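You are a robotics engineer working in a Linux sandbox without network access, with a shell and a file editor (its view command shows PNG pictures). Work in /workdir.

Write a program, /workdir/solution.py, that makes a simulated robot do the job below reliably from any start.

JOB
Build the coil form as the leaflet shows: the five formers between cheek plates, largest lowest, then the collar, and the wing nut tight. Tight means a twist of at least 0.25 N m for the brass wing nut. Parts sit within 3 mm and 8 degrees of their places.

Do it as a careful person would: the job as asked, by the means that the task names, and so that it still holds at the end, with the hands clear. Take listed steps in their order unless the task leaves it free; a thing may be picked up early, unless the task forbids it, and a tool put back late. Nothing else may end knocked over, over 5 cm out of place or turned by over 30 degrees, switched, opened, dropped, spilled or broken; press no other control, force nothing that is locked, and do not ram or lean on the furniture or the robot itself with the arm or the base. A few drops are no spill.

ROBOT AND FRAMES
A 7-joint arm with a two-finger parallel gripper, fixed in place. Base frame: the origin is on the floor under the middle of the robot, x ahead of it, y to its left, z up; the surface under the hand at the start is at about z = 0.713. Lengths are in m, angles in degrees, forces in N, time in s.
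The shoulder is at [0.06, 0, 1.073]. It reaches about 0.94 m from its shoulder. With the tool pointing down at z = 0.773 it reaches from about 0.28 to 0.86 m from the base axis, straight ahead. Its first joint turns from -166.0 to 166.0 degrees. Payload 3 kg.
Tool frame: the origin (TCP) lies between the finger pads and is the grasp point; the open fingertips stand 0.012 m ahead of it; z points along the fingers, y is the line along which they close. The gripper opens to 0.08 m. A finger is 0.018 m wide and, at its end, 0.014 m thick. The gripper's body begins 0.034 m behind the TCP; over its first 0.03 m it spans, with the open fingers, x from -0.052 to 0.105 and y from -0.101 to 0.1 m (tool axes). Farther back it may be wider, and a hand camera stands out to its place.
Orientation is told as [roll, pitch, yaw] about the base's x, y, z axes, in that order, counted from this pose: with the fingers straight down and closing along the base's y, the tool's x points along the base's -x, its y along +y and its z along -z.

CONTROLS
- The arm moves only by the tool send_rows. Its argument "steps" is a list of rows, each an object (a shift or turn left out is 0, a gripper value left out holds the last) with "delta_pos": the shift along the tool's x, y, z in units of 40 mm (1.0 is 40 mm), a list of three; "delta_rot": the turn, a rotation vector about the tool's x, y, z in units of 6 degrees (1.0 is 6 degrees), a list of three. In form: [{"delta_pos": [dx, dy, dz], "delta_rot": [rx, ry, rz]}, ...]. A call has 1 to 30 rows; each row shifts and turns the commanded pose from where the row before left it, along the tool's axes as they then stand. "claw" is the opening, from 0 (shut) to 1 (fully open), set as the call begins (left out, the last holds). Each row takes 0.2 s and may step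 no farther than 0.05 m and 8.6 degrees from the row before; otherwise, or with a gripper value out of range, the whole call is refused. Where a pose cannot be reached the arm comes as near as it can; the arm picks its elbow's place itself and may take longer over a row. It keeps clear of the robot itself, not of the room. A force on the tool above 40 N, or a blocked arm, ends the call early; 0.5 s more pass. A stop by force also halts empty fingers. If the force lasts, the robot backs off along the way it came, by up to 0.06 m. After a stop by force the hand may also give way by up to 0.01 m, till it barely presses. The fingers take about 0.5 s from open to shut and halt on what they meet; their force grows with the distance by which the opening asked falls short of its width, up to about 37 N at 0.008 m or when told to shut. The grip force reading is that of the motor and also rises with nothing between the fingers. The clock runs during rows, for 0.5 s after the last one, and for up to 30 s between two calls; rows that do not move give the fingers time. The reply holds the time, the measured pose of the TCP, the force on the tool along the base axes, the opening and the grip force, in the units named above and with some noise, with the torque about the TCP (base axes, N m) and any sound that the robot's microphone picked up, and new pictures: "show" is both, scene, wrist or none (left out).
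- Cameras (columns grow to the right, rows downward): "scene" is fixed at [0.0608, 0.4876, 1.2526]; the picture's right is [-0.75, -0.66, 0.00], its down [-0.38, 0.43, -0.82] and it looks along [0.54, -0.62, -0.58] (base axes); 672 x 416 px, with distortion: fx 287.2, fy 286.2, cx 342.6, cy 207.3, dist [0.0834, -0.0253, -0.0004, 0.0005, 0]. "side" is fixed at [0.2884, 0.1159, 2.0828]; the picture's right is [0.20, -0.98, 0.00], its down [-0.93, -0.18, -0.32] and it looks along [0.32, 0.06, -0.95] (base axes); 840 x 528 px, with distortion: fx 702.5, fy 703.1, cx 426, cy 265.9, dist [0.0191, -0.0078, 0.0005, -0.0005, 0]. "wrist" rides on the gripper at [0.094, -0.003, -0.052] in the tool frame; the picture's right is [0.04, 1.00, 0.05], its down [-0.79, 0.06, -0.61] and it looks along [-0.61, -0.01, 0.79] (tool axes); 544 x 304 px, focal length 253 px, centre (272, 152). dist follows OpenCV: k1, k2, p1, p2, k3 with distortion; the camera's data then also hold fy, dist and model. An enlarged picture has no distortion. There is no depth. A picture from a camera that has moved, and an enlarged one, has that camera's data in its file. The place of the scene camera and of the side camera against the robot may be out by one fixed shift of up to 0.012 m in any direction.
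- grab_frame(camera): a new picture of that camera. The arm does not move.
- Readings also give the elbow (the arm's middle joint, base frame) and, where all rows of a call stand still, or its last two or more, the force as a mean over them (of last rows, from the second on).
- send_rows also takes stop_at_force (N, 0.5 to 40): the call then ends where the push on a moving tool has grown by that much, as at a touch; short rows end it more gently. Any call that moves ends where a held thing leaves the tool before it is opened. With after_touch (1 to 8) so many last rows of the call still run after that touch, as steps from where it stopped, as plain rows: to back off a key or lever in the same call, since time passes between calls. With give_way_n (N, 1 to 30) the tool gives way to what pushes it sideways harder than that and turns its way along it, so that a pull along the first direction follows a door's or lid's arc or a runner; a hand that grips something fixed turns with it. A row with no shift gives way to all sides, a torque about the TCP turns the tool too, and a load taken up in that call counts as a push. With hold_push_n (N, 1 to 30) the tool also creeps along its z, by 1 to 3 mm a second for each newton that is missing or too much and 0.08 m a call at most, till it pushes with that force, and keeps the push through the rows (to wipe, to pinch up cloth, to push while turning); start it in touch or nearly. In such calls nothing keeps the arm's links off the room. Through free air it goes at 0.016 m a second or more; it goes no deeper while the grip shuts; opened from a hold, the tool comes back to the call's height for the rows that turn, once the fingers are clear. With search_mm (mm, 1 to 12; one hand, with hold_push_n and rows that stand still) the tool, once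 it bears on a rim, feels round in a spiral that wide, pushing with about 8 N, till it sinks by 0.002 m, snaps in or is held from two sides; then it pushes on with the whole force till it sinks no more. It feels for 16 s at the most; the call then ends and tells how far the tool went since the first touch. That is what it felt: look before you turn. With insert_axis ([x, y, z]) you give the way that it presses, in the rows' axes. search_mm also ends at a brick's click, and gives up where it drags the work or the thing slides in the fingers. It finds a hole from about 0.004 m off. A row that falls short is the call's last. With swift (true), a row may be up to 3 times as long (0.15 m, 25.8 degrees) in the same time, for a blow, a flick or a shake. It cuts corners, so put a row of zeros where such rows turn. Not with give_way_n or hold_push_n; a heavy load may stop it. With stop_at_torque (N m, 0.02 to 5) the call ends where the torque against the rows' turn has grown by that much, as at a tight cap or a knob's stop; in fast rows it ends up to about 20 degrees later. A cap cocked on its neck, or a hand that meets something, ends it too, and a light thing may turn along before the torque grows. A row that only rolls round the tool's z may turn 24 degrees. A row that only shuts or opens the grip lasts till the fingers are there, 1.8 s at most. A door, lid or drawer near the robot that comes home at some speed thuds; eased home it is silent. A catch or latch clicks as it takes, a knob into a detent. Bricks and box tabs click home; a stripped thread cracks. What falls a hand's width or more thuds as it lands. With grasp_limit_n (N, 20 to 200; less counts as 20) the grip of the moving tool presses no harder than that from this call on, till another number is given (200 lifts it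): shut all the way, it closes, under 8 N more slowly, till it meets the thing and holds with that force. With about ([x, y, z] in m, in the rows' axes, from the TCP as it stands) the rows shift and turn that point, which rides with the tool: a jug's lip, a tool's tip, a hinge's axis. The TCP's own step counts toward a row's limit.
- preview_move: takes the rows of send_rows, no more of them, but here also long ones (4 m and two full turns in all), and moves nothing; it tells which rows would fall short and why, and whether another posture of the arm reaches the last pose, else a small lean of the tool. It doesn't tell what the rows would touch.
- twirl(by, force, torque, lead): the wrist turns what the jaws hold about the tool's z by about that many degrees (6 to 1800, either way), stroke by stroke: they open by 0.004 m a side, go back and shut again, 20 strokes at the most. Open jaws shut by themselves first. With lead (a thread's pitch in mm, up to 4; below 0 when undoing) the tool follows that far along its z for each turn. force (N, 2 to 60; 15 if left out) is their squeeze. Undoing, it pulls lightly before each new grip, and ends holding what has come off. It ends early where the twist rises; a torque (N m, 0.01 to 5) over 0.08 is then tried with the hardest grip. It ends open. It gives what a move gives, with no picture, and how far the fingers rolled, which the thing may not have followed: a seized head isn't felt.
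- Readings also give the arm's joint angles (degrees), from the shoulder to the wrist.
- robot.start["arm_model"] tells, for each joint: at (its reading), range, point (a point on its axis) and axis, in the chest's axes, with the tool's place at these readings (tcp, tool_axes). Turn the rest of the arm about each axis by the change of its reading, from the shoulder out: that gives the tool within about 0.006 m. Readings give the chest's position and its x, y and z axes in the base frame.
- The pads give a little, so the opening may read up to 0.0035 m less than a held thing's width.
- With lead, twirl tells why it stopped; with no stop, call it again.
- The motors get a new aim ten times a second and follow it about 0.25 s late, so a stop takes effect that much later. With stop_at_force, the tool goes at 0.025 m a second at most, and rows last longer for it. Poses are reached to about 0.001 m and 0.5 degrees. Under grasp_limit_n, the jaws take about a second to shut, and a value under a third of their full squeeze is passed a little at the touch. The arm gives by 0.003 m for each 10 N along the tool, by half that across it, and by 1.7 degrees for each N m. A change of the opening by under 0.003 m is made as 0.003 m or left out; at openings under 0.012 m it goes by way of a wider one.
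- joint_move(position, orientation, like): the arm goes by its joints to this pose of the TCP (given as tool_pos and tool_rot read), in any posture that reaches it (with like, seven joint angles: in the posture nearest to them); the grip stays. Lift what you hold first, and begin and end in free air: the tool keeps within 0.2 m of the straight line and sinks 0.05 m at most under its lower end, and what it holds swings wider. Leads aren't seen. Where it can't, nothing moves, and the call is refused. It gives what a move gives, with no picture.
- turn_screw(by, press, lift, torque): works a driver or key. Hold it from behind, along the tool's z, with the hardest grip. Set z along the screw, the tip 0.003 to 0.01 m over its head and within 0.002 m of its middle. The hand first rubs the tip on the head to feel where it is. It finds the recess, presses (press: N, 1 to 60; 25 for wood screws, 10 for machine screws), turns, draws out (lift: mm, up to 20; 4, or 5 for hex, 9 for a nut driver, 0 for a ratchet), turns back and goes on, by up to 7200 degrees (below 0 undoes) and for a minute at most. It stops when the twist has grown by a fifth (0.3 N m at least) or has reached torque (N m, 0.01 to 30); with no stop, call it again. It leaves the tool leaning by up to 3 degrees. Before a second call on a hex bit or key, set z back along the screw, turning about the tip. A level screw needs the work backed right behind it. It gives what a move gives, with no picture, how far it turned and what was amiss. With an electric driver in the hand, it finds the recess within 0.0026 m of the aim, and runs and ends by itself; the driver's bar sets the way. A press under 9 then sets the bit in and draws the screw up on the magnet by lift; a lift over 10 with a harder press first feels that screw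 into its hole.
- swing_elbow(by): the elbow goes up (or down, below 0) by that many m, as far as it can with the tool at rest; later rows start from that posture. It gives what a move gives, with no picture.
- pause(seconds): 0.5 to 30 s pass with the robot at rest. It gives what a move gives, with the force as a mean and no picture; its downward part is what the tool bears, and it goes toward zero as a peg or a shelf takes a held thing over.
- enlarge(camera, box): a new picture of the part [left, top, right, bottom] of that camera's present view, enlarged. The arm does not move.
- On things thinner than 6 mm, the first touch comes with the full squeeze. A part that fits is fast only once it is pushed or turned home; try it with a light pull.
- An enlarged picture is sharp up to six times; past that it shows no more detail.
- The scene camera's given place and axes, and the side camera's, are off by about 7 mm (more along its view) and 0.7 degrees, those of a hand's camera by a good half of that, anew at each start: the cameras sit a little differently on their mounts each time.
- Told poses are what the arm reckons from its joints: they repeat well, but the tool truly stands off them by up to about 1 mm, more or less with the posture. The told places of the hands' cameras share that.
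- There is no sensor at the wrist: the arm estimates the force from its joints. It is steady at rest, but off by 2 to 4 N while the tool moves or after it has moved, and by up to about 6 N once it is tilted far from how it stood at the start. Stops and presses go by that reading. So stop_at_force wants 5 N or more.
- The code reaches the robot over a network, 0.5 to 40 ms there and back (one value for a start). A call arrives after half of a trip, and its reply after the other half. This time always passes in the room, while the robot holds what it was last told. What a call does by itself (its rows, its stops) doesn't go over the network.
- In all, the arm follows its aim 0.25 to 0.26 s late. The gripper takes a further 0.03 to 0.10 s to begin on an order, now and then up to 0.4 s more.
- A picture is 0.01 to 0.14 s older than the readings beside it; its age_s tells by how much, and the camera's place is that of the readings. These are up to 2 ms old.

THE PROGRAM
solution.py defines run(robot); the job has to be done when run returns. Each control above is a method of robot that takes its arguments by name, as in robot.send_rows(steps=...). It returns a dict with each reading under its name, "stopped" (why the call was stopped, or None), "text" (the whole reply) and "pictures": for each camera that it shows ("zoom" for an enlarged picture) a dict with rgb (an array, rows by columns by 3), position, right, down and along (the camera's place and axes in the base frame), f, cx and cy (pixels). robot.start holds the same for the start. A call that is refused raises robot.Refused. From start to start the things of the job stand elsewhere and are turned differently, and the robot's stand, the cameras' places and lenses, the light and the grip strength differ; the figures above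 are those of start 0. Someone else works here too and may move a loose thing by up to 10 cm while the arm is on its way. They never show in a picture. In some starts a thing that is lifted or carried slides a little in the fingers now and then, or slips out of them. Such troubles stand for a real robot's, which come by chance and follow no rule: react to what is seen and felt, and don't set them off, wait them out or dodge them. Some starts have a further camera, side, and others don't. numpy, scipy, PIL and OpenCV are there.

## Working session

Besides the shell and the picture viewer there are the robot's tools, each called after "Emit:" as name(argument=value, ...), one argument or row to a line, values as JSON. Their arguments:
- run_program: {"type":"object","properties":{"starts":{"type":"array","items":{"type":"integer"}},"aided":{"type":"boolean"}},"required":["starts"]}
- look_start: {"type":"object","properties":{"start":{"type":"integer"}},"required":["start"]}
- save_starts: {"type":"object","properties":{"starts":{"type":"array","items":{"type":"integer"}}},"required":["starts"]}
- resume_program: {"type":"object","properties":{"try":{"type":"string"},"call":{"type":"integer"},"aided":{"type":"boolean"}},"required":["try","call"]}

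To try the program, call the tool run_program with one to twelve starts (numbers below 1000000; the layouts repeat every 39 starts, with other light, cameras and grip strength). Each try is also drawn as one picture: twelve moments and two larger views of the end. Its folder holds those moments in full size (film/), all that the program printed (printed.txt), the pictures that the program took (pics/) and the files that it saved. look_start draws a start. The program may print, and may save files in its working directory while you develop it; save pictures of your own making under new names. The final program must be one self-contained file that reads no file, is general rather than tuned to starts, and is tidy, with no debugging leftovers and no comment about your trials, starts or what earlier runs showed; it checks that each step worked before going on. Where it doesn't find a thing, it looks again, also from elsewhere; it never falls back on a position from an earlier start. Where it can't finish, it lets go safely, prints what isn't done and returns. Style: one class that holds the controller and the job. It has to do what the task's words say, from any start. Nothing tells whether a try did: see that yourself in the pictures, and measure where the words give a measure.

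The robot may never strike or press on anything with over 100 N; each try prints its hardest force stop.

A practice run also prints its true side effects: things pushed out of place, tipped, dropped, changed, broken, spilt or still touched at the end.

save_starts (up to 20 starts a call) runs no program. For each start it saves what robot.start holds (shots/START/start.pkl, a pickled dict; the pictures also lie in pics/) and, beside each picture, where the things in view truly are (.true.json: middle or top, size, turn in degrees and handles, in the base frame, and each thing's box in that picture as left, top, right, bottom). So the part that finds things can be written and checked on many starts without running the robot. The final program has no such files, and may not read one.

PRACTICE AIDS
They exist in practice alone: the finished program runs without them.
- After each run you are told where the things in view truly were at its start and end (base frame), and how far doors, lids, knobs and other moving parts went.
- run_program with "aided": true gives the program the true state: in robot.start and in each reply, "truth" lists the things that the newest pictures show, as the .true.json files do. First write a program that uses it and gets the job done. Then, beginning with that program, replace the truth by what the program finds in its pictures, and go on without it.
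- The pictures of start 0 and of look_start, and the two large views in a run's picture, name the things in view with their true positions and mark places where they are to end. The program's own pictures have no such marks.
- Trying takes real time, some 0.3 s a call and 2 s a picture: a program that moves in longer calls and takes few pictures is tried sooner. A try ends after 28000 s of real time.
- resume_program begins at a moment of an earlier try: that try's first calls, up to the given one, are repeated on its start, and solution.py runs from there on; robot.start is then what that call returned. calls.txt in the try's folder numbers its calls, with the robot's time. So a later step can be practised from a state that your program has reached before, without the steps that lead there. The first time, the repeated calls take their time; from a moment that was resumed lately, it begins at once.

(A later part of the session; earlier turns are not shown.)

```bash
cd /workdir && wc -l src/*.py && cat src/c_job.py | sed -n 1,480p
```

```text
  250 src/a_geometry.py
  246 src/b_vision.py
 1045 src/c_job.py
 1541 total


STATIONS = [  # to view the arbor from: heading, lean, roll; place beyond, beside and over the stud
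    (180, 5, 0, -0.04, 0, 0.15), (180, 0, 0, -0.03, 0.1, 0.11), (180, 0, 0, -0.03, -0.1, 0.11),
    (180, 0, -25, -0.02, -0.07, 0.06), (180, 0, 25, -0.02, 0.07, 0.06), (180, 25, 0, 0, 0, 0.05),
    (180, -15, 0, -0.08, 0, 0.04), (270, 0, 0, 0, 0, 0.07), (180, 0, 0, 0, 0, 0.07),
    (90, 25, 0, 0, 0, 0.05), (90, 0, 0, 0, 0, 0.07), (10, 0, 0, 0, 0, 0.07)]
ATTEMPTS = 18  # at each step
START_TWIST = -115  # the wrist's twist at the start of a stroke on the nut
LEAD = 1.25 * MM  # how far the nut goes down in one turn
TIGHT = 0.45  # N m; well over what is asked, since the torque reads roughly


class CoilFormBuilder:
    """Moves the arm, finds the kit with the hand's camera and stacks it on the arbor.

    A step that does not work raises RuntimeError, and the part is then tried afresh.
    """

    def __init__(self, robot):
        self.robot = robot
        self.troubles = RuntimeError, robot.Refused
        self.reading = robot.start
        self.aim = self.tool()  # the commanded pose, from which the next rows go on
        self.shoulder = np.add(robot.start["chest position"], robot.start["arm_model"]["point"][1])
        self.lens = make_view(robot.start["pictures"]["wrist"])
        self.bracket = inverse(self.aim) @ self.lens["told"]  # the camera in the tool, as told
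        self.mount = np.eye(4)  # by how much it truly sits off that
        self.closeup = None  # the latest close picture of a part
        self.overview = None  # the edges in the latest picture of a part's surroundings
        self.bench = self.shoulder[2] - 0.36  # a first guess at its height
        self.scale = 1.0
        self.shapes = kit_shapes(self.scale)
        self.arbor = None
        self.loose = []  # the parts still lying about, each with its kind and pose
        self.last_seen = {}  # where to begin looking for a kind of part that has gone
        self.homes = {}  # where each kind of part was first picked up
        self.barred = []  # poses of the tool at which a grip has just gone wrong
        self.stack = []  # the kinds on the arbor, lowest first
        self.astray = False  # whether a part has left the hand and not been seen since
        self.nut_height = None  # of the nut's underside, once it is on the stud
        self.held = None  # the part in the hand; its "grip" is its pose in the tool's frame

    # ------------------------------------------------------------ moving

    def tool(self):
        axes = Rotation.from_euler("xyz", self.reading["tool_rot"], degrees=True).as_matrix()
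        return frame(axes @ np.diag([-1, 1, -1]), self.reading["tool_pos"])

    def bearing(self, pose):
        x, y = pose[:2, 3] - self.shoulder[:2]
        return np.degrees(np.arctan2(y, x))

    def strain(self, *poses):
        """0 for easy poses, rising towards the arm's limits; from 1 on they are out of reach."""
        strains = [0.0]
        for pose in poses:
            stretch, swivel, bend, twist, forearm = posture(pose, self.shoulder)
            twist = abs(twist + 45) + swivel * np.clip((20 - bend) / 20, 0, 1)
            strains += [(stretch - 0.685) / 0.03, (0.3 - stretch) / 0.07, (swivel - 70) / 35,
                        min(0.8, (24 - bend) / 20), (-10 - bend) / 15, (twist - 140) / 20]
            # The forearm has to keep off the stack and the bench.
            x, y, z = (forearm - self.on_arbor(STUD_TOP)[:3, 3]).T
            room = min(np.hypot(np.maximum(np.hypot(x, y) - 0.055, 0), np.maximum(z, 0)).min(), z.min() + 0.1)
            strains.append((0.075 - room) / 0.03)
            # The leaflet stands behind the arbor, so the wrist had best not reach far beyond that.
            wrist = (pose @ shift(z=-0.2) - self.arbor)[:3, 3]
            strains.append(min(0.95, carry(turn(z=-self.bearing(self.arbor)), wrist)[0] / 0.1 - 0.8))
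        return max(strains)

    def rows(self, start, goal, stride, swing):
        """Rows from pose to pose that keep within reach and turn the way the wrist can go."""
        first, last = posture(start, self.shoulder), posture(goal, self.shoulder)
        able = self.bearing(goal) - self.bearing(start) - last.twist + first.twist
        if apart(start, goal) < 0.1 and abs(yaw_of(goal @ inverse(start))) < 20:
            able = 0
        spin = able + (yaw_of(goal) - yaw_of(start) - able + 180) % 360 - 180
        rest = rotation_vector(inverse(spun(start, spin)) @ goal)
        ends = np.array([start[:3, 3], goal[:3, 3]]) - self.shoulder
        nearest = min(0.38, *np.hypot(ends[:, 0], ends[:, 1]))

        def on_the_way(share):
            point = ends[0] + share * (ends[1] - ends[0])
            point[:2] *= max(1, nearest / np.hypot(*point[:2]))
            pose = frame((spun(start, spin * share) @ turn(*rest * share))[:3, :3], point + self.shoulder)
            return self.drawn_in(pose, max(0.707, first.stretch, last.stretch) + 0.001)

        least = max(np.linalg.norm(ends[1] - ends[0]) / stride, (abs(spin) + np.linalg.norm(rest)) / swing)
        for count in itertools.count(int(least) + 1):
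            poses = [on_the_way(share) for share in np.linspace(0, 1, count + 1)]
            steps = [inverse(before) @ after for before, after in zip(poses, poses[1:])]
            if max(np.linalg.norm(step[:3, 3]) for step in steps) < 0.045:
                return [{"delta_pos": (step[:3, 3] / 0.04).tolist(),
                         "delta_rot": (rotation_vector(step) / 6).tolist()} for step in steps]

    def advance(self, *goals, stride=0.035, swing=8.0, **options):
        """Goes through the poses in turn; False if a touch or a twist ended the move early."""
        rows = []
        for start, goal in zip((self.aim,) + goals, goals):
            rows += self.rows(start, goal, stride, swing) + [{}]
        for first in range(0, len(rows), 30):
            self.reading = self.robot.send_rows(steps=rows[first:first + 30], **options)
            if self.reading["stopped"]:
                break
        miss = inverse(goals[-1]) @ self.tool()
        arrived = not self.reading["stopped"]
        # The commanded pose is never told, so the measured one keeps its reckoning from drifting.
        self.aim = between(goals[-1], self.tool(), 0.25) if arrived else self.tool()
        if self.held and self.slipped():
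            raise RuntimeError(f"the {self.held['kind']} slipped")
        if arrived and (np.linalg.norm(miss[:3, 3]) > 0.008 or tilt_of(miss) > 3):
            self.aim = self.tool()
            raise RuntimeError("the arm fell short of its aim")
        return arrived

    def move(self, *goals, **options):
        if not self.advance(*goals, **options):
            raise RuntimeError(f"the arm was stopped: {self.reading['stopped']}")

    def settle(self, goal):
        """Goes to a nearby pose as exactly as the arm can."""
        for _ in range(5):
            self.move(goal)
            miss = inverse(goal) @ self.tool()
            if apart(goal, self.tool()) < 0.5 * MM and np.linalg.norm(rotation_vector(miss)) < 0.5:
                return

    def touch(self, goal, force=7.0):
        """Goes slowly towards a pose, the slower the nearer it is; True if something was met."""
        stride = np.clip(np.linalg.norm((goal - self.aim)[:3, 3]) / 8, 0.0025, 0.005)
        return not self.advance(goal, stride=stride, stop_at_force=force)

    def raised(self, pose):
        """The pose, lifted so that the hand and what it holds pass over the arbor."""
        if self.arbor is None:
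            return pose
        bottom = lowest(hand_shape(80), pose)
        if self.held:
            bottom = min(bottom, lowest(self.shapes[self.held["kind"]], pose @ self.held["grip"]))
        return shift(z=max(0, self.on_arbor(STUD_TOP)[2, 3] + 0.025 - bottom)) @ pose

    def beside(self, pose, ahead, left):
        """The pose shifted away from the robot and to the left, as the robot sees it."""
        return shift(*carry(turn(z=self.bearing(pose)), [ahead, left, 0])) @ pose

    def drawn_in(self, pose, stretch=0.707):
        """The pose, brought nearer as far as the arm's length asks."""
        while posture(pose, self.shoulder).stretch > stretch:
            pose = self.beside(pose, -0.002, 0)
        return pose

    def travel(self, goal, **options):
        """Goes up and across to over a pose, and keeps the elbow high."""
        self.move(self.raised(self.aim), self.raised(goal), **options)
        if abs(self.reading["joint angles"][2]) > 25:
            self.reading = self.robot.swing_elbow(by=0.2)

    def jaws(self, opening):
        self.reading = self.robot.send_rows(steps=[{}] * 3, claw=float(np.clip(opening / 0.08, 0, 1)))

    # ------------------------------------------------------------ looking

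    def look(self, points=None, margin=0.0):
        """A picture from the hand's camera, enlarged round some points if they are given."""
        if points is None:
            picture = self.robot.grab_frame(camera="wrist")["pictures"]["wrist"]
        else:
            size = np.array(self.lens["image"].shape[1::-1], float)
            spread = box((-margin, margin), (-margin, margin), (0,))
            pixels = project(dict(self.lens, camera=self.tool() @ self.bracket @ self.mount),
                             (points[:, None] + spread).reshape(-1, 3)).clip(0, size)
            half = size / 2 * np.clip((np.ptp(pixels, axis=0) / size).max(), 1 / 6, 1)
            middle = ((pixels.min(0) + pixels.max(0)) / 2).clip(half, size - half)
            bounds = np.concatenate([middle - half, middle + half]).tolist()
            picture = self.robot.enlarge(camera="wrist", box=bounds)["pictures"]["zoom"]
        view = make_view(picture)
        view["camera"] = view["told"] @ self.mount
        fingers = hand_shape(round(self.reading["grip_width"] / MM))["solids"][:4]
        view["covers"] = [({"solids": fingers}, self.tool())]
        return view

    def look_at(self, kind, pose, margin):
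        view = self.look(carry(pose, self.shapes[kind]["corners"]), margin)
        view["covers"] += [(self.shapes[ARBOR], self.arbor)] + self.stacked()
        return view

    def plumb(self, seen, expected):
        """A pose just seen, moved along the line of sight till it is over or under the one expected."""
        eye = self.tool() @ self.bracket @ self.mount
        return shift(*(seen - eye)[:3, 3] * (apart(eye, expected) / apart(eye, seen) - 1)) @ seen

    def overlook(self, spot):
        """Takes the camera to where it has a good view of a spot and its surroundings."""
        poses = []
        for lean, distance in itertools.product((15, 8, 0, -10), (0.33, 0.4)):
            pose = hand_pose(self.bearing(spot) + 180, lean)
            pose[:3, 3] = spot[:3, 3] - carry(pose @ self.bracket, [0, 0, distance])
            poses.append(self.raised(pose))
        pose = self.drawn_in(min(poses, key=lambda pose: max(0.5, self.strain(pose))))
        self.travel(pose, **({} if self.held else {"claw": 1.0}))

    def on_arbor(self, height):
        """The pose on the arbor's axis at a height given in mm at the kit's usual size."""
        return self.arbor @ shift(z=height * MM * self.scale)

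    def over_bench(self, height):
        """The level that lies so many mm over the bench."""
        return self.arbor[2, 3] + height * MM

    def seat(self, index):
        """Where the part with this number in the order belongs."""
        below = sum(self.shapes[kind]["height"] for kind in ORDER[:index])
        return self.on_arbor(FLANGE_TOP) @ shift(z=below)

    def stacked(self):
        """The shapes and poses of what lies on the arbor under the nut."""
        return [(self.shapes[kind], self.seat(index)) for index, kind in enumerate(self.stack) if kind != NUT]

    # ------------------------------------------------------------ the arbor

    def spot_arbor(self, guess, half, heights=(0,)):
        """Looks round a guess for the arbor's base, or for its top plate; gives its pose or None."""
        kind, mark = ARBOR, np.eye(4)
        if self.stack:
            kind = PLATE
            mark = inverse(self.arbor) @ self.seat(min(10, (len(self.stack) - 1) // 2 * 2))
        wide, yaws, best = self.look(), range(-90, 90, 5), (0.56, None)
        places = [place for z in heights for place in
                  match(self.shapes[kind], shift(z=z) @ guess @ mark, wide, half, yaws, 0.0025, 3)]
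        for score, pose in sorted(places, key=lambda place: -place[0])[:4]:
            if score > 0.22 and best[0] < 0.72:
                pose = pose @ inverse(mark)
                score, pose = fit(self.shapes[ARBOR], pose, [self.view_base(pose, 0.025)],
                                  height=50, reaches=(10, 6, 4, 2, 1))
                best = max(best, (score, upright(pose)), key=lambda found: found[0])
        return best[1]

    def view_base(self, arbor, margin):
        return self.view_arbor(arbor, outline(150, 110, 0, 20), margin)

    def view_stud(self, margin):
        return self.view_arbor(self.arbor, box((-8, 8), (-8, 8), (110, STUD_TOP)), margin)

    def view_arbor(self, arbor, corners, margin):
        """A close picture of a part of the arbor, knowing what hides it."""
        view = self.look(carry(arbor, corners * MM * self.scale), margin)
        view["covers"] += [(shape, arbor @ inverse(self.arbor) @ seat) for shape, seat in self.stacked()]
        if self.held:
            view["covers"].append((self.shapes[self.held["kind"]], self.tool() @ self.held["grip"]))
        return view

    def find_arbor(self):
        """Looks along the bench from high up till the arbor is seen."""
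        here = self.bearing(self.aim)
        bearings = sorted(range(-60, 121, 30), key=lambda bearing: abs(bearing - here) + abs(bearing - 30))
        for radius, bearing in itertools.product((0.47, 0.6), bearings):
            outward = shift(*self.shoulder[:2], self.bench) @ turn(z=bearing)
            self.travel(outward @ shift(radius, 0, 0.34) @ hand_pose(180, 5), claw=1.0)
            pose = self.spot_arbor(outward @ shift(radius + 0.12), 0.3, np.arange(-2, 3) * 0.022)
            if pose is not None:
                return pose
        raise RuntimeError("the arbor was not found")

    def calibrate(self):
        """Views the arbor from all round, to learn its place, the kit's size and how the camera sits."""
        self.mount, self.scale, self.shapes = np.eye(4), 1.0, kit_shapes(1.0)
        first = self.find_arbor()
        whole, corners = self.shapes[ARBOR], outline(0.15, 0.11, 0, 0.02)
        # The unknowns: the camera's shift (mm) and turn, the arbor's shift (mm) and yaw, the size (%).
        unsure = np.array([4, 4, 6, 0.5, 0.5, 0.5, 200, 200, 10, 20, 6])
        expected = np.r_[np.zeros(8), (self.bench - first[2, 3]) / MM, 0, 0]
        sightings, views = [], []

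        def prior(values):
            return (values - expected) / unsure

        def adopt(values):
            self.mount, self.scale = nudged(np.eye(4), values[:6]), 1 + values[10] / 100
            self.arbor = nudged(first, np.r_[values[6:9], 0, 0, values[9]])
            return self.arbor @ frame(np.eye(3) * self.scale)

        def discord(values):
            sized = adopt(values)
            return np.ravel([carry(inverse(told @ self.mount) @ sized, corners) - self.scale * seen
                             for told, seen in sightings])

        def reconcile(pose):
            told = self.tool() @ self.bracket
            seen = carry(inverse(told @ self.mount) @ pose, corners * self.scale)
            sightings.append((told, seen / self.scale))
            values = least_squares(lambda v: np.r_[discord(v) / 0.005, prior(v)], expected).x
            if abs(discord(values)).max() > 0.014:
                raise RuntimeError("the arbor moved while it was being measured")
            self.shapes = kit_shapes(self.scale)
            return values

        def outlines(values, shape=whole):
            sized = adopt(values)
            return [(dict(view, camera=view["told"] @ self.mount), shape, sized) for view in views]

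        values, misses = reconcile(first), 0
        for heading, lean, roll, *offset in STATIONS:
            top = shift(*self.on_arbor(STUD_TOP)[:3, 3]) @ turn(z=self.bearing(self.arbor))
            station = self.drawn_in(self.raised(top @ shift(*offset) @ hand_pose(heading, lean, roll)))
            if self.strain(station) < 1:
                self.travel(station)
                pose = self.spot_arbor(self.arbor, 0.045)
                misses = misses + 1 if pose is None else 0
                if misses > 1:
                    raise RuntimeError("the arbor was lost from view while it was being measured")
                if pose is not None:
                    values = reconcile(pose)
                    views += [self.view_base(self.arbor, 0.01), self.view_stud(0.012)]
        values = adjust(outlines, values, (5, 3, 1.5), prior)
        # The light shifts the rounded edges of the base, so that in the end they count for less.
        crisp = dict(whole, edges=whole["edges"].copy())
        crisp["edges"][np.hypot(*whole["edges"][:, 0, :2].T) > 0.03, 1] /= 6
        values = adjust(lambda v: outlines(v, crisp), values, (3, 1.5, 0.8, 0.5), prior)
        scores = [agreement(shape, pose, [view]) for view, shape, pose in outlines(values)]
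        self.shapes = kit_shapes(self.scale)
        if np.percentile(scores[::2], 25) < 0.55:
            raise RuntimeError("the arbor could not be measured")

    def refind_arbor(self):
        """Looks for an arbor that no longer stands where it stood."""
        for side in (0.16, -0.16, 0):
            self.overlook(self.beside(self.arbor, 0, side))
            pose = self.spot_arbor(self.arbor, 0.14)
            if pose is not None:
                self.arbor = upright(pose, self.arbor[2, 3])
                return
        raise RuntimeError("the arbor is not where it was")

    def check_arbor(self, stance):
        """Measures the arbor from both sides of a stance, a pose of the tool in the arbor's frame."""
        stations = [self.drawn_in(self.raised(self.arbor @ stance @ shift(y=y))) for y in (0.08, -0.08)]
        views = []
        for station in sorted(stations, key=lambda pose: apart(pose, self.aim)):
            self.travel(station)
            views += [self.view_base(self.arbor, 0.008), self.view_stud(0.008)]
        score, pose = fit(self.shapes[ARBOR], self.arbor, views, tilt=0.003, height=0.03)
        if min(score, agreement(self.shapes[ARBOR], pose, views[2:]) + 0.15) < 0.47:
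            self.refind_arbor()
            raise RuntimeError("the arbor was not seen where it stood")
        self.arbor = upright(pose)

    # ------------------------------------------------------------ the loose parts

    def inspect(self, kind, expected, half=0.012, spin=12, earlier=()):
        """Takes a close look at a part expected near a pose; gives its exact pose or None."""
        self.closeup = self.look_at(kind, expected, half)
        yaws = [0] if kind == COLLAR else range(-spin, spin + 1, 3)
        score, pose = locate(self.shapes[kind], expected, [self.closeup, *earlier], half, yaws)
        if kind == COLLAR:  # it is round, so that any spin fits
            pose = pose @ turn(z=-yaw_of(inverse(expected) @ pose))
        clear = score > (0.54 if kind == NUT else 0.64)
        return pose if clear and lowest(self.shapes[kind], pose) > self.over_bench(-8) else None

    def candidates(self, kind, spot, view, height, tilt):
        """Likely poses of a kind of part round a spot, the likeliest first."""
        shape = self.shapes[kind]
        height += BATTEN_TOP if kind == PLATE else BOARD_TOP
        level = shift(*spot[:2, 3], self.over_bench(height))
        if kind == NUT:
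            places = self.scan_for_nut(level)
        else:
            resting = level @ shift(z=-lowest(shape, turn(x=tilt))) @ turn(x=tilt) if tilt else level
            yaws = [0] if kind == COLLAR and not tilt else range(0, 180, 5)
            places = match(shape, resting, view, 0.24, yaws, 0.0015, 12)
        return [pose for score, pose in sorted(places, key=lambda place: -place[0]) if score > 0.3]

    def scan_for_nut(self, level):
        """Looks for the nut, however it lies, in enlarged pictures round a pose: (score, pose) pairs."""
        shape, places = self.shapes[NUT], []
        for x, y in itertools.product((-0.096, 0, 0.096), repeat=2):
            tile = shift(x, y) @ level
            close = self.look(tile[None, :3, 3], 0.07)
            for tilt, roll in NUT_RESTS:
                resting = turn(x=tilt) @ turn(z=roll)
                resting = tile @ shift(z=-lowest(shape, resting)) @ resting
                yaws = range(0, 360 if tilt % 180 else 180, 10)
                places += [(*place, close) for place in match(shape, resting, close, 0.049, yaws, 0.001, 2)]
        places.sort(key=lambda place: -place[0])
        return [locate(shape, pose, [close], 0.008, range(-9, 10, 3)) for _, pose, close in places[:8]]

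    def missing(self):
        """The kinds of the parts that are still needed but whose places are not known."""
        needed = collections.Counter(ORDER[len(self.stack):])
        return needed - collections.Counter(thing["kind"] for thing in self.loose)

    def vacant(self, kind, pose):
        """Whether a part could lie there without floating or cutting into a known thing."""
        return (lowest(self.shapes[kind], pose) < self.over_bench(35) and apart(pose, self.arbor) > 0.03
                and all(apart(pose, thing["pose"]) > 0.03 for thing in self.known(kind))
                and gap((self.shapes[kind], pose), self.obstacles(pose)) > -0.0035)

    def survey(self, spot, wanted):
        """Checks the things known round a spot, and looks there for a kind of part and its company."""
        self.overlook(spot)
        view = self.look()
        view["covers"] += self.stacked()
        self.overview = dict(view, image=np.linalg.norm(edge_field(view["image"], 10), axis=2))

        def doubtful(kind, pose):
            return (apart(pose, spot) < 0.25 and in_picture(view, project(view, pose[:3, 3]), 40)
                    and agreement(self.shapes[kind], pose, [view]) < 0.3)

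        if doubtful(ARBOR, self.arbor):
            pose = self.spot_arbor(self.arbor, 0.14)
            if pose is not None:
                self.arbor = upright(pose, self.arbor[2, 3])
        kinds = {PLATE} if wanted == PLATE else set(ORDER) - {PLATE}
        for thing in [thing for thing in self.loose if doubtful(thing["kind"], thing["pose"])]:
            if not self.confirm(thing):
                kinds.add(thing["kind"])
        for rest, kind in itertools.product(RESTS, [kind for kind in self.missing() if kind in kinds]):
            may_lie_oddly = kind not in (PLATE, NUT) and (kind == wanted or kind in self.last_seen)
            if self.missing()[kind] and (rest == RESTS[0] or may_lie_oddly):
                self.sift(kind, self.candidates(kind, spot, view, *rest))

    def sift(self, kind, candidates):
        """Takes a close look at the best candidates for a kind of part, and notes the true ones."""
        misses = 0
        for rough in candidates:
            if self.missing()[kind] and misses < 4 and self.vacant(kind, rough):
                pose = self.inspect(kind, rough)
                if pose is not None and self.vacant(kind, pose):
                    self.loose.append({"kind": kind, "pose": pose})
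                else:
                    misses += 1

    def confirm(self, thing, earlier=()):
        """Measures a known part anew, and forgets it if it is not there."""
        pose = self.inspect(thing["kind"], thing["pose"], earlier=earlier)
        if pose is None:
            self.forget(thing)
        else:
            thing["pose"] = pose
        return pose is not None

    def forget(self, thing):
        self.loose = [other for other in self.loose if other is not thing]
        self.last_seen[thing["kind"]] = thing["pose"]

    def search(self, kind, count):
        """Looks for parts of a kind, first where they are likeliest, till so many are known."""
        side = 1 if kind == PLATE else -1
        likeliest = self.last_seen.get(kind, self.beside(self.arbor, -0.07, 0.255 * side))
        spots = [self.beside(self.arbor, ahead, aside * side)
                 for ahead in (-0.16, 0.08) for aside in (0.36, 0.12, -0.12, -0.36)]
        for spot in [likeliest] + sorted(spots, key=lambda spot: apart(spot, likeliest)):
            if len(self.known(kind)) < count:
                self.survey(upright(spot, self.arbor[2, 3]), kind)

    def known(self, kind):
        return [thing for thing in self.loose if thing["kind"] == kind]

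    def obstacles(self, pose, but=None):
        """The things near a pose that the hand has to keep off."""
        things = [(self.shapes[thing["kind"]], thing["pose"]) for thing in self.loose if thing is not but]
        things += [(self.shapes[ARBOR], self.arbor)] + self.stacked()[::2]
        return [(shape, place) for shape, place in things if apart(place, pose) < 0.17 + shape["width"] / 2]

    # ------------------------------------------------------------ gripping

    def laid_out(self, kind, pose):
        """Whether a part lies level and as high as it does on its board or its battens."""
        usual = self.over_bench(BATTEN_TOP if kind == PLATE else BOARD_TOP)
        return tilt_of(pose) < 3 and abs(pose[2, 3] - usual) < 0.003

    def grips(self, kind, pose):
        """Ways to hold a part, as (cost, pose of the tool in the part's frame, width held)."""
        size, rolls, laid_out = MM * self.scale, {0: 0}, self.laid_out(kind, pose)
        tips = 0.0015 if laid_out and kind != NUT else 0.0025  # their height over the part's underside
        if kind in SLABS:
            length, width, radius, _ = np.multiply(SLABS[kind], size)
            flat = length / 2 - radius - 0.009
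            ways = [(abs(lean - 20) / 60 + max(0.0, back - flat) * 60, end, back, lean)
                    for end in (0, 180) for lean in range(-10, 41, 10)
                    for back in (0.004, 0.4 * flat, 0.7 * flat, flat, flat + 0.006)]
```

```bash
cd /workdir && sed -n 480,1045p src/c_job.py | head -330
```

```text
                    for back in (0.004, 0.4 * flat, 0.7 * flat, flat, flat + 0.006)]
        elif kind == COLLAR:
            width = 32 * size
            ways = [(abs(lean - 10) / 60, end, 0.002, lean)
                    for end in range(0, 360, 20) for lean in (0, 10, 25)]
        else:
            width, ways = 18 * size, [(0, end, 0, 0) for end in (0, 180)]
        if kind == PLATE:
            tips = -0.0065 if laid_out else 0.0003
        if kind == PLATE and abs(pose[2, 1]) > 0.07:
            # At a leaning plate one finger goes as deep as its low edge, the other down to the board.
            step = max(0.0, self.over_bench(BOARD_TOP) - lowest(self.shapes[kind], pose))
            roll = np.degrees(pose[2, 1] - np.copysign(step / (width + 0.016), pose[2, 1]))
            rolls = {0: 0.8, roll.clip(-14, 14): 0}
        for (cost, end, back, lean), (roll, extra) in itertools.product(ways, rolls.items()):
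            height = tips + tip_depth(lean) - width / 2 * abs(np.radians(roll))
            tool = turn(x=-roll) @ turn(z=end) @ shift(-back, 0, height) @ hand_pose(0, lean)
            yield cost + extra, tool, width

    def release_height(self, grip):
        """How far over its seat a part so held must be let go, for the post to clear the hand."""
        heights, depth = np.arange(0, 0.13, 0.002), 0.0
        for half, top in [(8, SHOULDER), (-8, SHOULDER), (4, STUD_TOP), (-4, STUD_TOP)]:
            points = carry(grip, box((half * MM * self.scale,), (0,), heights))
            met = [outside(faces, points) < 0.003 for faces in hand_shape(80)["solids"]]
            free = heights[np.any(met, 0)].min(initial=heights[-1])
            depth = max(depth, self.on_arbor(top)[2, 3] - free - self.seat(len(self.stack))[2, 3])
        return depth

    def seat_for(self, kind, grip):
        """Of the poses in which a part fits its seat, the easiest with this grip: (strain, pose)."""
        seat, lift = self.seat(len(self.stack)), self.on_arbor(STUD_TOP + 25)[2, 3]
        seats = [seat @ turn(z=spin) for spin in range(0, 360, 180 if kind in SLABS else 30)]

        def ease(pose):
            tool = pose @ inverse(grip)
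            twist = posture(tool, self.shoulder).twist - (START_TWIST if kind == NUT else 0)
            return self.strain(tool, shift(z=lift - pose[2, 3]) @ tool) + abs(twist) / 3000

        return min([(ease(pose), pose) for pose in seats], key=lambda choice: choice[0])

    def doubt(self, tool):
        """About how many of the fingers come down where a finger was when a grip went wrong."""
        tips = box((0,), (-0.03, 0.03), (0.012,))
        return sum(np.exp(-((carry(tool, tips)[:, None] - carry(other, tips)) ** 2).sum(2) / 0.012 ** 2).sum()
                   for other in self.barred)

    def clutter(self, thing, points):
        """How much shows at some points by a part that lies oddly, such as battens or a board's rim."""
        if self.laid_out(thing["kind"], thing["pose"]) and not self.barred:
            return 0.0
        back, eye = inverse(thing["pose"]), self.overview["camera"][:3, 3]
        own = [hidden(faces, carry(back, points), carry(back, eye), 0.003)
               for faces in self.shapes[thing["kind"]]["solids"]]
        return 8 * np.mean(sample(self.overview, project(self.overview, points)[None]) * ~np.any(own, 0))

    def risk(self, thing, tool, width):
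        """How likely the fingers, on either side of a width, are to come down on something."""
        across = width / 2 + np.linspace(0.004, 0.02, 9)
        soles = box(np.linspace(-0.011, 0.011, 12), np.r_[across, -across], (0.009,))
        return self.doubt(tool) + self.clutter(thing, carry(tool, soles))

    def plan_grip(self, thing, pose=None):
        """The best way to take a part to the arbor: (cost, tool in the part's frame, width, opening)."""
        kind, pose = thing["kind"], thing["pose"] if pose is None else pose
        ways, best = [], (np.inf, None, None, None)
        for cost, tool, width in self.grips(kind, pose) if tilt_of(pose) < 45 else []:
            strain = self.strain(pose @ tool)
            if strain < 1:
                strain = max(strain, self.seat_for(kind, inverse(tool))[0])
            if strain < 1 and self.doubt(pose @ tool) < 1.5:
                fall = max(0.0, self.release_height(inverse(tool)) - 0.015)
                ways.append((cost + strain + fall * 30 + self.risk(thing, pose @ tool, width), tool, width))
        obstacles = self.obstacles(pose, thing)
        for cost, tool, width in sorted(ways, key=lambda way: way[0]):
            if cost < best[0]:
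                room = gap((hand_shape(round(width / MM)), pose @ tool), obstacles)
                cost += max(0.0, 0.008 - room) ** 2 * 8e4
                if room > 0.0015 and cost < best[0]:
                    best = cost, tool, width, width + min(max(room, 0.003), 0.012)
        return best

    def close_in(self, thing, tool, opening):
        """Brings the fingers just over a part, with a last look at it; gives the tool's pose at it."""
        before, planned = thing["pose"], thing["pose"] @ tool
        self.travel(self.drawn_in(self.raised(planned)), claw=opening / 0.08)
        met = self.touch(shift(z=0.045) @ planned, 12)
        if not met and (not self.confirm(thing, [self.closeup]) or apart(before, thing["pose"]) > 0.005
                        or np.linalg.norm(rotation_vector(thing["pose"] @ inverse(before))) > 7):
            raise RuntimeError(f"the {thing['kind']} is not where it was")
        goal = thing["pose"] @ tool
        if tilt_of(before) > 45:  # then the hand's height and lean go by what the part lies on
            goal = shift(*(goal - planned)[:2, 3]) @ planned
        self.barred.append(goal)
        if met or self.touch(shift(z=0.018) @ goal, 12):
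            raise RuntimeError(f"something is in the way over the {thing['kind']}")
        self.settle(shift(z=0.018) @ goal)
        return goal

    def grasp(self, thing, tool, width, opening):
        """Grips a part and lifts it a little."""
        kind, goal = thing["kind"], self.close_in(thing, tool, opening)
        if self.touch(goal):
            tips = box((-0.009, 0.009), (-width / 2, width / 2), (0.012,))
            heights = carry(inverse(thing["pose"]) @ self.aim, tips)[:, 2].reshape(2, 2)
            bite = self.shapes[kind]["height"] - heights.min(0).max()
            if self.aim[2, 3] - goal[2, 3] > 0.004 and (kind == NUT or bite < 0.003):
                raise RuntimeError(f"the fingers landed on something beside the {kind}")
            self.move(shift(z=0.0008) @ self.aim)  # so that the fingertips do not scrape as they close
        grip = inverse(self.tool()) @ thing["pose"]
        grip[1, 3] = -grip[1, 2] * self.shapes[kind]["height"] / 2  # the fingers centre it
        self.jaws(0)
        if abs(self.reading["grip_width"] + 0.001 - width) > 0.0028:
            self.jaws(opening)
            raise RuntimeError(f"the fingers did not close on the {kind}")
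        self.forget(thing)
        self.homes.setdefault(kind, thing["pose"])
        self.held, self.barred = dict(thing, grip=grip, width=width, opening=opening, tries=0), []
        if self.touch(shift(z=0.025) @ self.aim, 12):
            raise RuntimeError(f"the {kind} did not come up freely")

    def choose(self, kind):
        """Finds the handiest part of a kind, checks on its neighbours and measures it from two sides."""
        def awkwardness(thing):
            pose = thing["pose"]
            covered = gap((self.shapes[kind], shift(z=0.005) @ pose), self.obstacles(pose, thing)) < -0.001
            in_the_way = apart(pose, self.arbor) <= 0.09
            return not in_the_way, covered, self.plan_grip(thing)[0] - 2 * self.laid_out(kind, pose)

        for _ in range(3):
            self.search(kind, 1)
            if not self.known(kind):
                break
            thing = min(self.known(kind), key=awkwardness)
            self.survey(thing["pose"], kind)
            if any(thing is other for other in self.loose) and self.confirm(thing):
                self.move(self.drawn_in(self.beside(self.aim, 0, 0.12)))
                if self.confirm(thing, [self.closeup]):
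                    return thing
        raise RuntimeError(f"the {kind} was not found")

    def fetch(self, kind):
        """Picks up a part of a kind, first righting it or sliding it if it lies badly."""
        for _ in range(5):
            thing = self.choose(kind)
            if len(self.barred) % 4 == 3 and self.slide(thing):
                continue
            cost, *way = self.plan_grip(thing)
            if cost < np.inf:
                return self.grasp(thing, *way)
            right = self.tip_nut if kind == NUT else self.topple
            if not (right(thing) or self.slide(thing)):
                self.barred = []
                break
        raise RuntimeError(f"the {kind} cannot be gripped as it lies")

    # ------------------------------------------------------------ parts that lie badly

    def presses(self, kind, pose):
        """Ways to set the fingertips on a part's top, as (cost, tool in the part's frame, opening)."""
        half = self.shapes[kind]["corners"].max(0) / [1, 1, 2]

        def extent(direction):
            return (half / (abs(direction) + 1e-6)).min()

        top = carry(pose, UP * half) + UP * extent(pose[2, :3])
        outward = unit((pose - self.arbor)[:3, 3] * [1, 1, 0])
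        outward *= min(half[1], extent(outward @ pose[:3, :3])) / 2
        leans = (-12, 0, 20, 30, 40) if kind == PLATE else (-12, 0, 20, 30, 40, 50)
        for heading, lean, out in itertools.product(range(0, 360, 15), leans, (0, 1)):
            tool = shift(*top + out * outward) @ hand_pose(heading, lean)
            tool = inverse(pose) @ tool @ shift(0.009 * np.sign(lean), 0, -0.012)
            room = extent(tool[:3, 1]) if kind in SLABS else 0
            opening = np.clip(2 * room - 0.024 - 0.02 * out, 0.004, 0.07)
            yield (0.07 - opening) * 10 + out + (lean > 40), tool, opening

    def slides(self, thing):
        """Where a part could be slid to, as (cost, new pose)."""
        kind, pose = thing["kind"], thing["pose"]
        shape, obstacles = self.shapes[kind], self.obstacles(pose, thing)
        spins, pulls, far = (0, 20, 40, 70), (12, 25, 45, 75), 60
        if kind == PLATE and self.laid_out(kind, pose):
            spins, pulls, far = (0, 15, 30), (0, 7, 20), 12  # it had best stay on its battens
        # After each failure another way comes first, and ever more strongly.
        ways, urge = np.roll(range(-180, 180, 45), 3 * len(self.barred)), 1 + len(self.barred) ** 2 / 2
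        for spin, pull, way in itertools.product({*spins, *np.negative(spins)}, pulls, ways):
            goal = spun(self.beside(pose, *carry(turn(z=way), [pull * MM, 0, 0])[:2]), spin)
            halfway = between(pose, goal, 0.5)
            room = min(gap((shape, goal), obstacles), gap((shape, halfway), obstacles) + 0.003, 0.003)
            effort = abs(spin) / 60 + pull / far + 3 * self.clutter(thing, carry(goal, shape["edges"][:, 0]))
            yield effort + urge * ((0.003 - room) * 400 + (way != ways[0])), goal

    def plan_slide(self, thing):
        """How to slide a part to where it can be gripped: (cost, tool in its frame, opening, new pose)."""
        kind, pose = thing["kind"], thing["pose"]
        obstacles = self.obstacles(pose, thing)
        plan_righting = self.plan_tip if kind == NUT else self.plan_topple
        plan_next = self.plan_grip if tilt_of(pose) < 45 else plan_righting

        def fits(tool, opening):
            return self.strain(tool) < 1 and gap((hand_shape(round(opening / MM)), tool), obstacles) > 0

        hands = sorted(self.presses(kind, pose), key=lambda hand: hand[0] + self.strain(pose @ hand[1]))
        hands = [(cost, tool, opening) for cost, tool, opening in hands if fits(pose @ tool, opening)]
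        best = np.inf, None, None, None
        for cost, goal in sorted(self.slides(thing), key=lambda slide: slide[0])[:120 if hands else 0]:
            if cost < best[0]:  # as a last resort, a long slide with no grip after it will do
                cost += min(plan_next(thing, goal)[0], 10 - 40 * apart(pose, goal))
            for effort, tool, opening in hands if cost < best[0] else []:
                total = cost + effort + self.strain(pose @ tool, goal @ tool)
                path = (between(pose, goal, share) @ tool for share in (1, 0.75, 0.5, 0.25))
                if total < best[0] and all(fits(step, opening) for step in path):
                    best = total, tool, opening, goal
        return best

    def slide(self, thing):
        """Slides and turns a part with the fingertips on its top; False if there is no way to."""
        cost, tool, opening, goal = self.plan_slide(thing)
        if cost < np.inf:
            start = self.close_in(thing, tool, opening)
            if not self.touch(shift(z=-0.012) @ start):
                raise RuntimeError(f"the top of the {thing['kind']} is not where it was seen")
            self.forget(thing)
            press = shift(z=self.aim[2, 3] - start[2, 3] - 0.002)
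            self.advance(press @ start, press @ goal @ tool, stride=0.004, swing=3, stop_at_force=25)
            self.move(shift(z=0.02) @ self.aim)
        return cost < np.inf

    def plan_topple(self, thing, pose):
        """How to take a part that stands on edge by its faces: (cost, tool in the part's frame)."""
        length, width, thickness = np.ptp(self.shapes[thing["kind"]]["corners"], axis=0)
        ridge = shift(*carry(pose, unit(pose[2, :3] * [1, 1, 0]) * width / 2 + UP * thickness / 2))
        ridge = ridge @ turn(z=np.degrees(np.arctan2(-pose[0, 2], pose[1, 2])))
        obstacles, best = self.obstacles(pose, thing), (np.inf, None)
        for end, lean, back in itertools.product((0, 180), range(-10, 41, 10), (0, (length - width) / 2)):
            tool = ridge @ turn(z=end) @ shift(-back, 0, tip_depth(lean) - 0.009) @ hand_pose(0, lean)
            cost = self.strain(tool) + self.doubt(tool) + abs(lean) / 60 + back * 20
            if (tilt_of(pose) > 45 and cost < best[0] and self.strain(tool) < 1
                    and gap((hand_shape(30), tool), obstacles) > 0.001):
                best = cost, inverse(pose) @ tool
        return best

    def clearing(self):
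        """A free spot on the formers' board, amid the places from which formers have been taken."""
        places = [self.homes[kind] for kind in FORMERS if kind in self.homes] or [self.homes[PLATE]]
        return shift(*np.mean(places, 0)[:2, 3], self.over_bench(BOARD_TOP))

    def leaning(self, kind, grip):
        """A pose on the free spot from which a part held by its faces lies down flat."""
        shape, spot = self.shapes[kind], self.clearing()
        obstacles, choices = self.obstacles(spot), []
        for spin, lean, roll, extra in itertools.product(range(0, 360, 30), (0, 20), (35, -35), (0, 0.015)):
            tool = spun(spot, spin) @ hand_pose(0, lean, roll) @ shift(*-grip[:3, 3])
            bottom = lowest(shape, tool @ grip)
            fall = max(0.0, bottom - lowest(hand_shape(30), tool) + 0.002) + extra
            tool = shift(z=spot[2, 3] + fall - bottom) @ tool
            room = min(gap((hand_shape(30), tool), obstacles), gap((shape, spun(spot, spin)), obstacles) / 2)
            cost = self.strain(tool) + fall * 40 + abs((tool @ grip)[2, 0]) - min(room, 0.005) * 400
            choices.append(((self.strain(tool) >= 1, cost), tool @ grip))
        return min(choices, key=lambda choice: choice[0])[1]

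    def topple(self, thing):
        """Lays flat a part that stands on edge; False if there is no way to."""
        cost, tool = self.plan_topple(thing, thing["pose"])
        if cost < np.inf:
            self.grasp(thing, tool, self.shapes[thing["kind"]]["height"], 0.028)
            self.put_down(self.leaning(thing["kind"], self.held["grip"]))
        return cost < np.inf

    def floor_under(self, bottom):
        """The height of the bench or the board, if a part whose bottom is seen so high lies on one."""
        levels = [z for z in map(self.over_bench, (0, BOARD_TOP)) if abs(z - bottom) < 0.004]
        return levels[0] if levels else bottom - 0.002

    def plan_tip(self, nut, pose):
        """How to tip a lying nut towards its foot: (cost, tool in its frame, its pose on a clear spot)."""
        shape, tilt, best = self.shapes[NUT], tilt_of(pose), (np.inf, None, None)
        wings = shift(*carry(pose, [0, 0, 0.015 * self.scale]))
        wings = wings @ turn(z=np.degrees(np.arctan2(pose[1, 0], pose[0, 0])) - np.copysign(90, pose[2, 1]))
        clear, floor = self.clearing(), self.floor_under(lowest(shape, pose))
        # Let go at a tilt of 30 degrees it falls on its foot; at more it lies ready for another go.
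        for side, lean, left in itertools.product((1, -1), (-12, 5, 25), (30, 85, 120, tilt)):
            tool = wings @ hand_pose(90 - 90 * side, lean) @ shift(lean / 4 * MM, 0, -0.012)
            tool[2, 3] = floor + tip_depth(lean) + 0.0006
            if (tilt > 45 and -13 < lean + side * (tilt - left) < 52 and self.doubt(tool) < 1
                    and gap((hand_shape(55), tool), self.obstacles(pose, nut)) > 0.001):
                for heading in range(0, 360, 30):
                    tipped = clear @ turn(z=heading) @ turn(y=left - tilt) @ inverse(wings) @ pose
                    tipped = shift(z=clear[2, 3] - lowest(shape, tipped)) @ tipped
                    strains = [self.strain(tool), self.strain(tipped @ inverse(pose) @ tool),
                               self.strain(clear @ hand_pose(heading, -12)) if left > 45 else 0]
                    cost = sum(strains) + left / 30 + max(5, lean) / 15 + self.risk(nut, tool, 0.044)
                    if max(strains) < 1 and cost < best[0]:
                        best = cost, inverse(pose) @ tool, tipped
        return best

    def tip_nut(self, nut):
        """Takes a lying nut by the tips of its wings and stands it up; False if there is no way to."""
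        cost, tool, tipped = self.plan_tip(nut, nut["pose"])
        if cost < np.inf:
            self.grasp(nut, tool, 0.044 * self.scale, 0.044 * self.scale + 0.013)
            self.put_down(tipped)
        return cost < np.inf

    # ------------------------------------------------------------ the part in the hand

    def put_down(self, pose):
        """Sets the held part down at a pose and lets go."""
        tool = pose @ inverse(self.held["grip"])
        self.travel(self.drawn_in(self.raised(tool)))
        landed = self.touch(shift(z=0.02) @ tool, 10)
        part, self.held = self.held, None  # from here on it may turn in the fingers as it likes
        self.last_seen[part["kind"]] = pose
        if not landed:
            self.touch(shift(z=-0.002) @ tool, 6)
        self.jaws(part["opening"])
        drawn_back = self.aim @ shift(z=-0.015)
        self.move(drawn_back, shift(z=0.02) @ drawn_back, stride=0.008)

    def measure_grip(self):
        """Sees how the part now lies between the fingers."""
        kind, expected = self.held["kind"], self.tool() @ self.held["grip"]
        for sunk in (0, 0.003, 0.006):
            pose = self.inspect(kind, shift(z=-sunk) @ expected, 0.008, 18 if kind == NUT else 0)
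            if pose is not None:
                break
        else:
            raise RuntimeError(f"the {kind} is not seen in the fingers")
        # One picture tells the distance of a small part poorly, and what slides, slides downward.
        self.held["grip"] = inverse(self.tool()) @ (pose if kind in SLABS else self.plumb(pose, expected))
```

```bash
cd /workdir && sed -n 810,1045p src/c_job.py
```

```text
    def let_go(self, opening):
        self.held = None
        self.jaws(opening)

    def slipped(self):
        return self.reading["grip_width"] < max(self.held["width"] - 0.006, 0.0015)

    # ------------------------------------------------------------ stacking

    def line_up(self):
        """Holds the part exactly over the stud; gives the tool's pose with the part in its seat."""
        seat = inverse(self.arbor) @ self.seat_for(self.held["kind"], self.held["grip"])[1]
        self.check_arbor(seat @ inverse(self.held["grip"]))
        seat = self.arbor @ seat
        depth = self.on_arbor(STUD_TOP)[2, 3] - seat[2, 3]
        self.move(self.raised(seat @ inverse(self.held["grip"])))
        self.measure_grip()
        self.settle(shift(z=depth + 0.004) @ seat @ inverse(self.held["grip"]))
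        return seat @ inverse(self.held["grip"])

    def thread_on(self):
        """Lowers the part down the post as far as the hand can follow, and lets go."""
        kind, seated = self.held["kind"], self.line_up()
        goal = shift(z=max(0.0005, self.release_height(self.held["grip"]))) @ seated
        if kind in SLABS:
            self.pass_shoulder(goal)
        for aside in (0, 0, 0) if kind in SLABS else (0, 1.2, -2.4):
            if aside:
                self.settle(shift(z=0.003) @ self.tool() @ shift(aside * MM))
            goal[:2, 3] = self.tool()[:2, 3]
            if not self.touch(goal, 8) or self.aim[2, 3] < goal[2, 3] + 0.005:
                break
        else:
            if kind == COLLAR:
                raise RuntimeError("the collar did not go over the stud")
        self.let_go(self.held["width"] + 0.012)
        self.astray = True
        self.move(self.raised(self.aim))
        if not self.accept(kind):
            raise RuntimeError(f"the {kind} is not in its seat")

    def pass_shoulder(self, deepest):
        """Eases the part over the top of the post, wriggling it if it catches there."""
        def down_to(height):
            sink = self.on_arbor(height)[2, 3] - (deepest @ self.held["grip"])[2, 3]
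            return shift(z=max(0.0, sink)) @ deepest

        if self.touch(down_to(SHOULDER + 5), 8):
            raise RuntimeError(f"the {self.held['kind']} did not go over the stud")
        goal = down_to(SHOULDER - 3)
        part = goal @ self.held["grip"]
        self.move(goal, stride=0.002)
        for radius in (0.8, 1.5, None):
            self.measure_grip()
            pose = self.tool() @ self.held["grip"]
            if pose[2, 3] < part[2, 3] + 0.002 and tilt_of(pose) < 3:
                return
            if radius and tilt_of(pose) < 3:
                ring = [nudged(part, radius * np.array([np.cos(a), np.sin(a), 0, 0, 0, 1.5 * np.sin(2 * a)]))
                        for a in np.radians(range(0, 360, 45))]
                self.move(*[pose @ inverse(part) @ goal for pose in ring], goal)
        raise RuntimeError(f"the {self.held['kind']} did not go over the post")

    def accept(self, kind):
        """Counts a part as stacked if it is seen in its seat."""
        seat = self.seat(len(self.stack))
        pose = self.inspect(kind, seat, 0.004, 0)
        if (pose is None or apart(pose, seat) > 0.0025 or abs((pose - seat)[2, 3]) > 0.0035
                or tilt_of(pose) > 4):
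            return False
        self.stack.append(kind)
        self.astray = False
        return True

    def trace_part(self, kind):
        """Finds a part that has left the hand: in its seat, caught on the arbor or on the bench."""
        self.check_arbor(inverse(self.arbor) @ self.on_arbor(STUD_TOP + 40)
                         @ hand_pose(self.bearing(self.arbor) - yaw_of(self.arbor) + 180, 10))
        if kind != NUT and self.accept(kind):
            return
        seat = self.seat(len(self.stack))
        perches = [(self.on_arbor(SHOULDER + 2), 0.008), (self.on_arbor(STUD_TOP), 0.008)]
        for perch, half in perches + [(seat, 0.048)] * (kind != PLATE):
            pose = self.inspect(kind, perch, half, 90)
            if pose is not None and pose[2, 3] > seat[2, 3] - 0.003:
                self.loose.append({"kind": kind, "pose": pose})
                break
        else:
            self.search(kind, len(self.known(kind)) + self.missing()[kind])
        self.astray = False

    # ------------------------------------------------------------ the wing nut

    def screwed(self, tool, degrees):
        """A pose carried round the stud and down its thread."""
        return self.arbor @ shift(z=-LEAD * degrees / 360) @ turn(z=-degrees) @ inverse(self.arbor) @ tool

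    def start_nut(self):
        """Sets the nut on the stud and turns it till a light pull shows that the thread holds it."""
        if not self.touch(self.line_up(), 6):
            raise RuntimeError("the wing nut missed the stud")
        start = self.aim
        for _ in range(3):
            self.move(*[self.screwed(shift(z=-0.002) @ start, angle) for angle in range(0, 201, 50)])
            before = self.tool()
            self.move(shift(z=0.0025) @ before)
            if self.tool()[2, 3] < before[2, 3] + 0.0015:
                self.let_go(0.06)
                self.stack.append(NUT)
                self.nut_height = self.on_arbor(STUD_TOP - 2)[2, 3]
                return
            self.move(*[self.screwed(shift(z=0.001) @ start, angle) for angle in (100, 0)])
        raise RuntimeError("the wing nut did not take the thread")

    def regrip_nut(self):
        """Winds the open hand back, sees how the nut stands and grips its hub."""
        hub = shift(z=0.003 + tip_depth(0)) @ DOWN
        ready = upright(self.seat_for(NUT, inverse(hub))[1], self.nut_height)
        if apart(self.aim, ready) > 0.005:
            self.travel(ready @ hub, claw=0.75)
        over = shift(z=0.03) @ ready @ hub
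        self.move(shift(z=over[2, 3] - self.aim[2, 3]) @ self.aim, over)
        seen = self.inspect(NUT, ready, 0.006, 90)
        if seen is None:
            raise RuntimeError("the wing nut is not seen on the stud")
        self.nut_height = self.plumb(seen, ready)[2, 3]
        nut = shift(*ready[:2, 3], self.nut_height) @ turn(z=yaw_of(seen))
        nut = min((nut, spun(nut, 180)), key=lambda pose: abs(posture(pose @ hub, self.shoulder).twist + 90))
        self.settle(shift(z=0.012) @ nut @ hub)
        if self.touch(nut @ hub):
            self.move(shift(z=0.0015) @ self.aim)
        self.jaws(0)
        if abs(self.reading["grip_width"] - 0.017 * self.scale) > 0.003:
            raise RuntimeError("the fingers did not close on the wing nut's hub")

    def try_twist(self):
        """Turns the nut on a little and lets go; gives its twist, as the fall in the torque read."""
        self.jaws(0)
        self.move(self.screwed(self.aim, 6))
        twist = self.reading["ft_torque"][2]
        self.jaws(0.06)
        return twist - self.reading["ft_torque"][2]

    def tighten(self):
        """Runs the nut down stroke by stroke, till it sits on the collar and resists firmly."""
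        for _ in range(40):
            self.regrip_nut()
            stroke = 65 - posture(self.aim, self.shoulder).twist
            down = self.nut_height < self.seat(ORDER.index(NUT))[2, 3] + 0.003
            self.advance(self.screwed(self.aim, stroke), swing=6 if down else 12, stop_at_torque=0.4)
            for _ in range(5):
                twist = self.try_twist()
                if twist >= TIGHT and down:
                    return
                if twist >= TIGHT:
                    raise RuntimeError("the wing nut jams before it is down")
                if twist < 0.12:
                    break
        raise RuntimeError("the wing nut does not get tight")

    # ------------------------------------------------------------ the job

    def recover(self):
        """Gets the hand clear after a step that did not work."""
        if self.held:
            self.jaws(0)
            if self.reading["grip_width"] < 0.0015:
                self.last_seen[self.held["kind"]] = self.tool()
                self.held, self.astray = None, True
            elif self.slipped():  # it has only turned, and is to be set down
                self.held.update(width=self.reading["grip_width"], tries=3)
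        if NUT in self.stack:
            self.jaws(0.06)
        if not self.advance(self.raised(self.aim), stride=0.02):
            nearer = self.beside(self.aim, -0.03, 0)
            self.advance(nearer, self.raised(self.beside(nearer, -0.05, 0)), stride=0.01)

    def persist(self, step, *arguments):
        """Runs a step, and runs it afresh if it does not work."""
        for attempt in range(1, ATTEMPTS + 1):
            try:
                if attempt > 1:
                    self.recover()
                return step(*arguments)
            except self.troubles as trouble:
                if attempt == ATTEMPTS:
                    raise
                print(f"Trying again: {trouble}.")

    def add(self, index):
        """Puts the part with this number in the order on the arbor."""
        kind = ORDER[index]
        if self.astray:
            self.trace_part(kind)
        if len(self.stack) > index:
            return
        if self.held and (self.held["tries"] > 2 or tilt_of(self.held["pose"]) > 45
                          or self.seat_for(kind, self.held["grip"])[0] >= 1):
            self.put_down(self.held["pose"])
        if not self.held:
            self.fetch(kind)
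        self.held["tries"] += 1
        if kind == NUT:
            self.start_nut()
        else:
            self.thread_on()

    def give_up(self, trouble):
        """Tells what is not done, sets down what is held and takes the hand clear."""
        left = [f"fit the {kind}" for kind in ORDER[len(self.stack):]] + ["tighten the wing nut"]
        print(f"Stopped, as {trouble}. Not done: {', '.join(left)}.")
        self.recover()
        if self.held:
            self.put_down(self.held["pose"])
            self.recover()

    def build(self):
        try:
            self.persist(self.calibrate)
            for index in range(len(ORDER)):
                self.persist(self.add, index)
            self.persist(self.tighten)
        except self.troubles as trouble:
            self.give_up(trouble)
        else:
            print("The coil form is built and the wing nut is tight.")
            self.overlook(self.arbor)


def run(robot):
    builder = CoilFormBuilder(robot)
    try:
        builder.build()
    except builder.troubles as trouble:
        print(f"The hand did not get well clear: {trouble}.")
```

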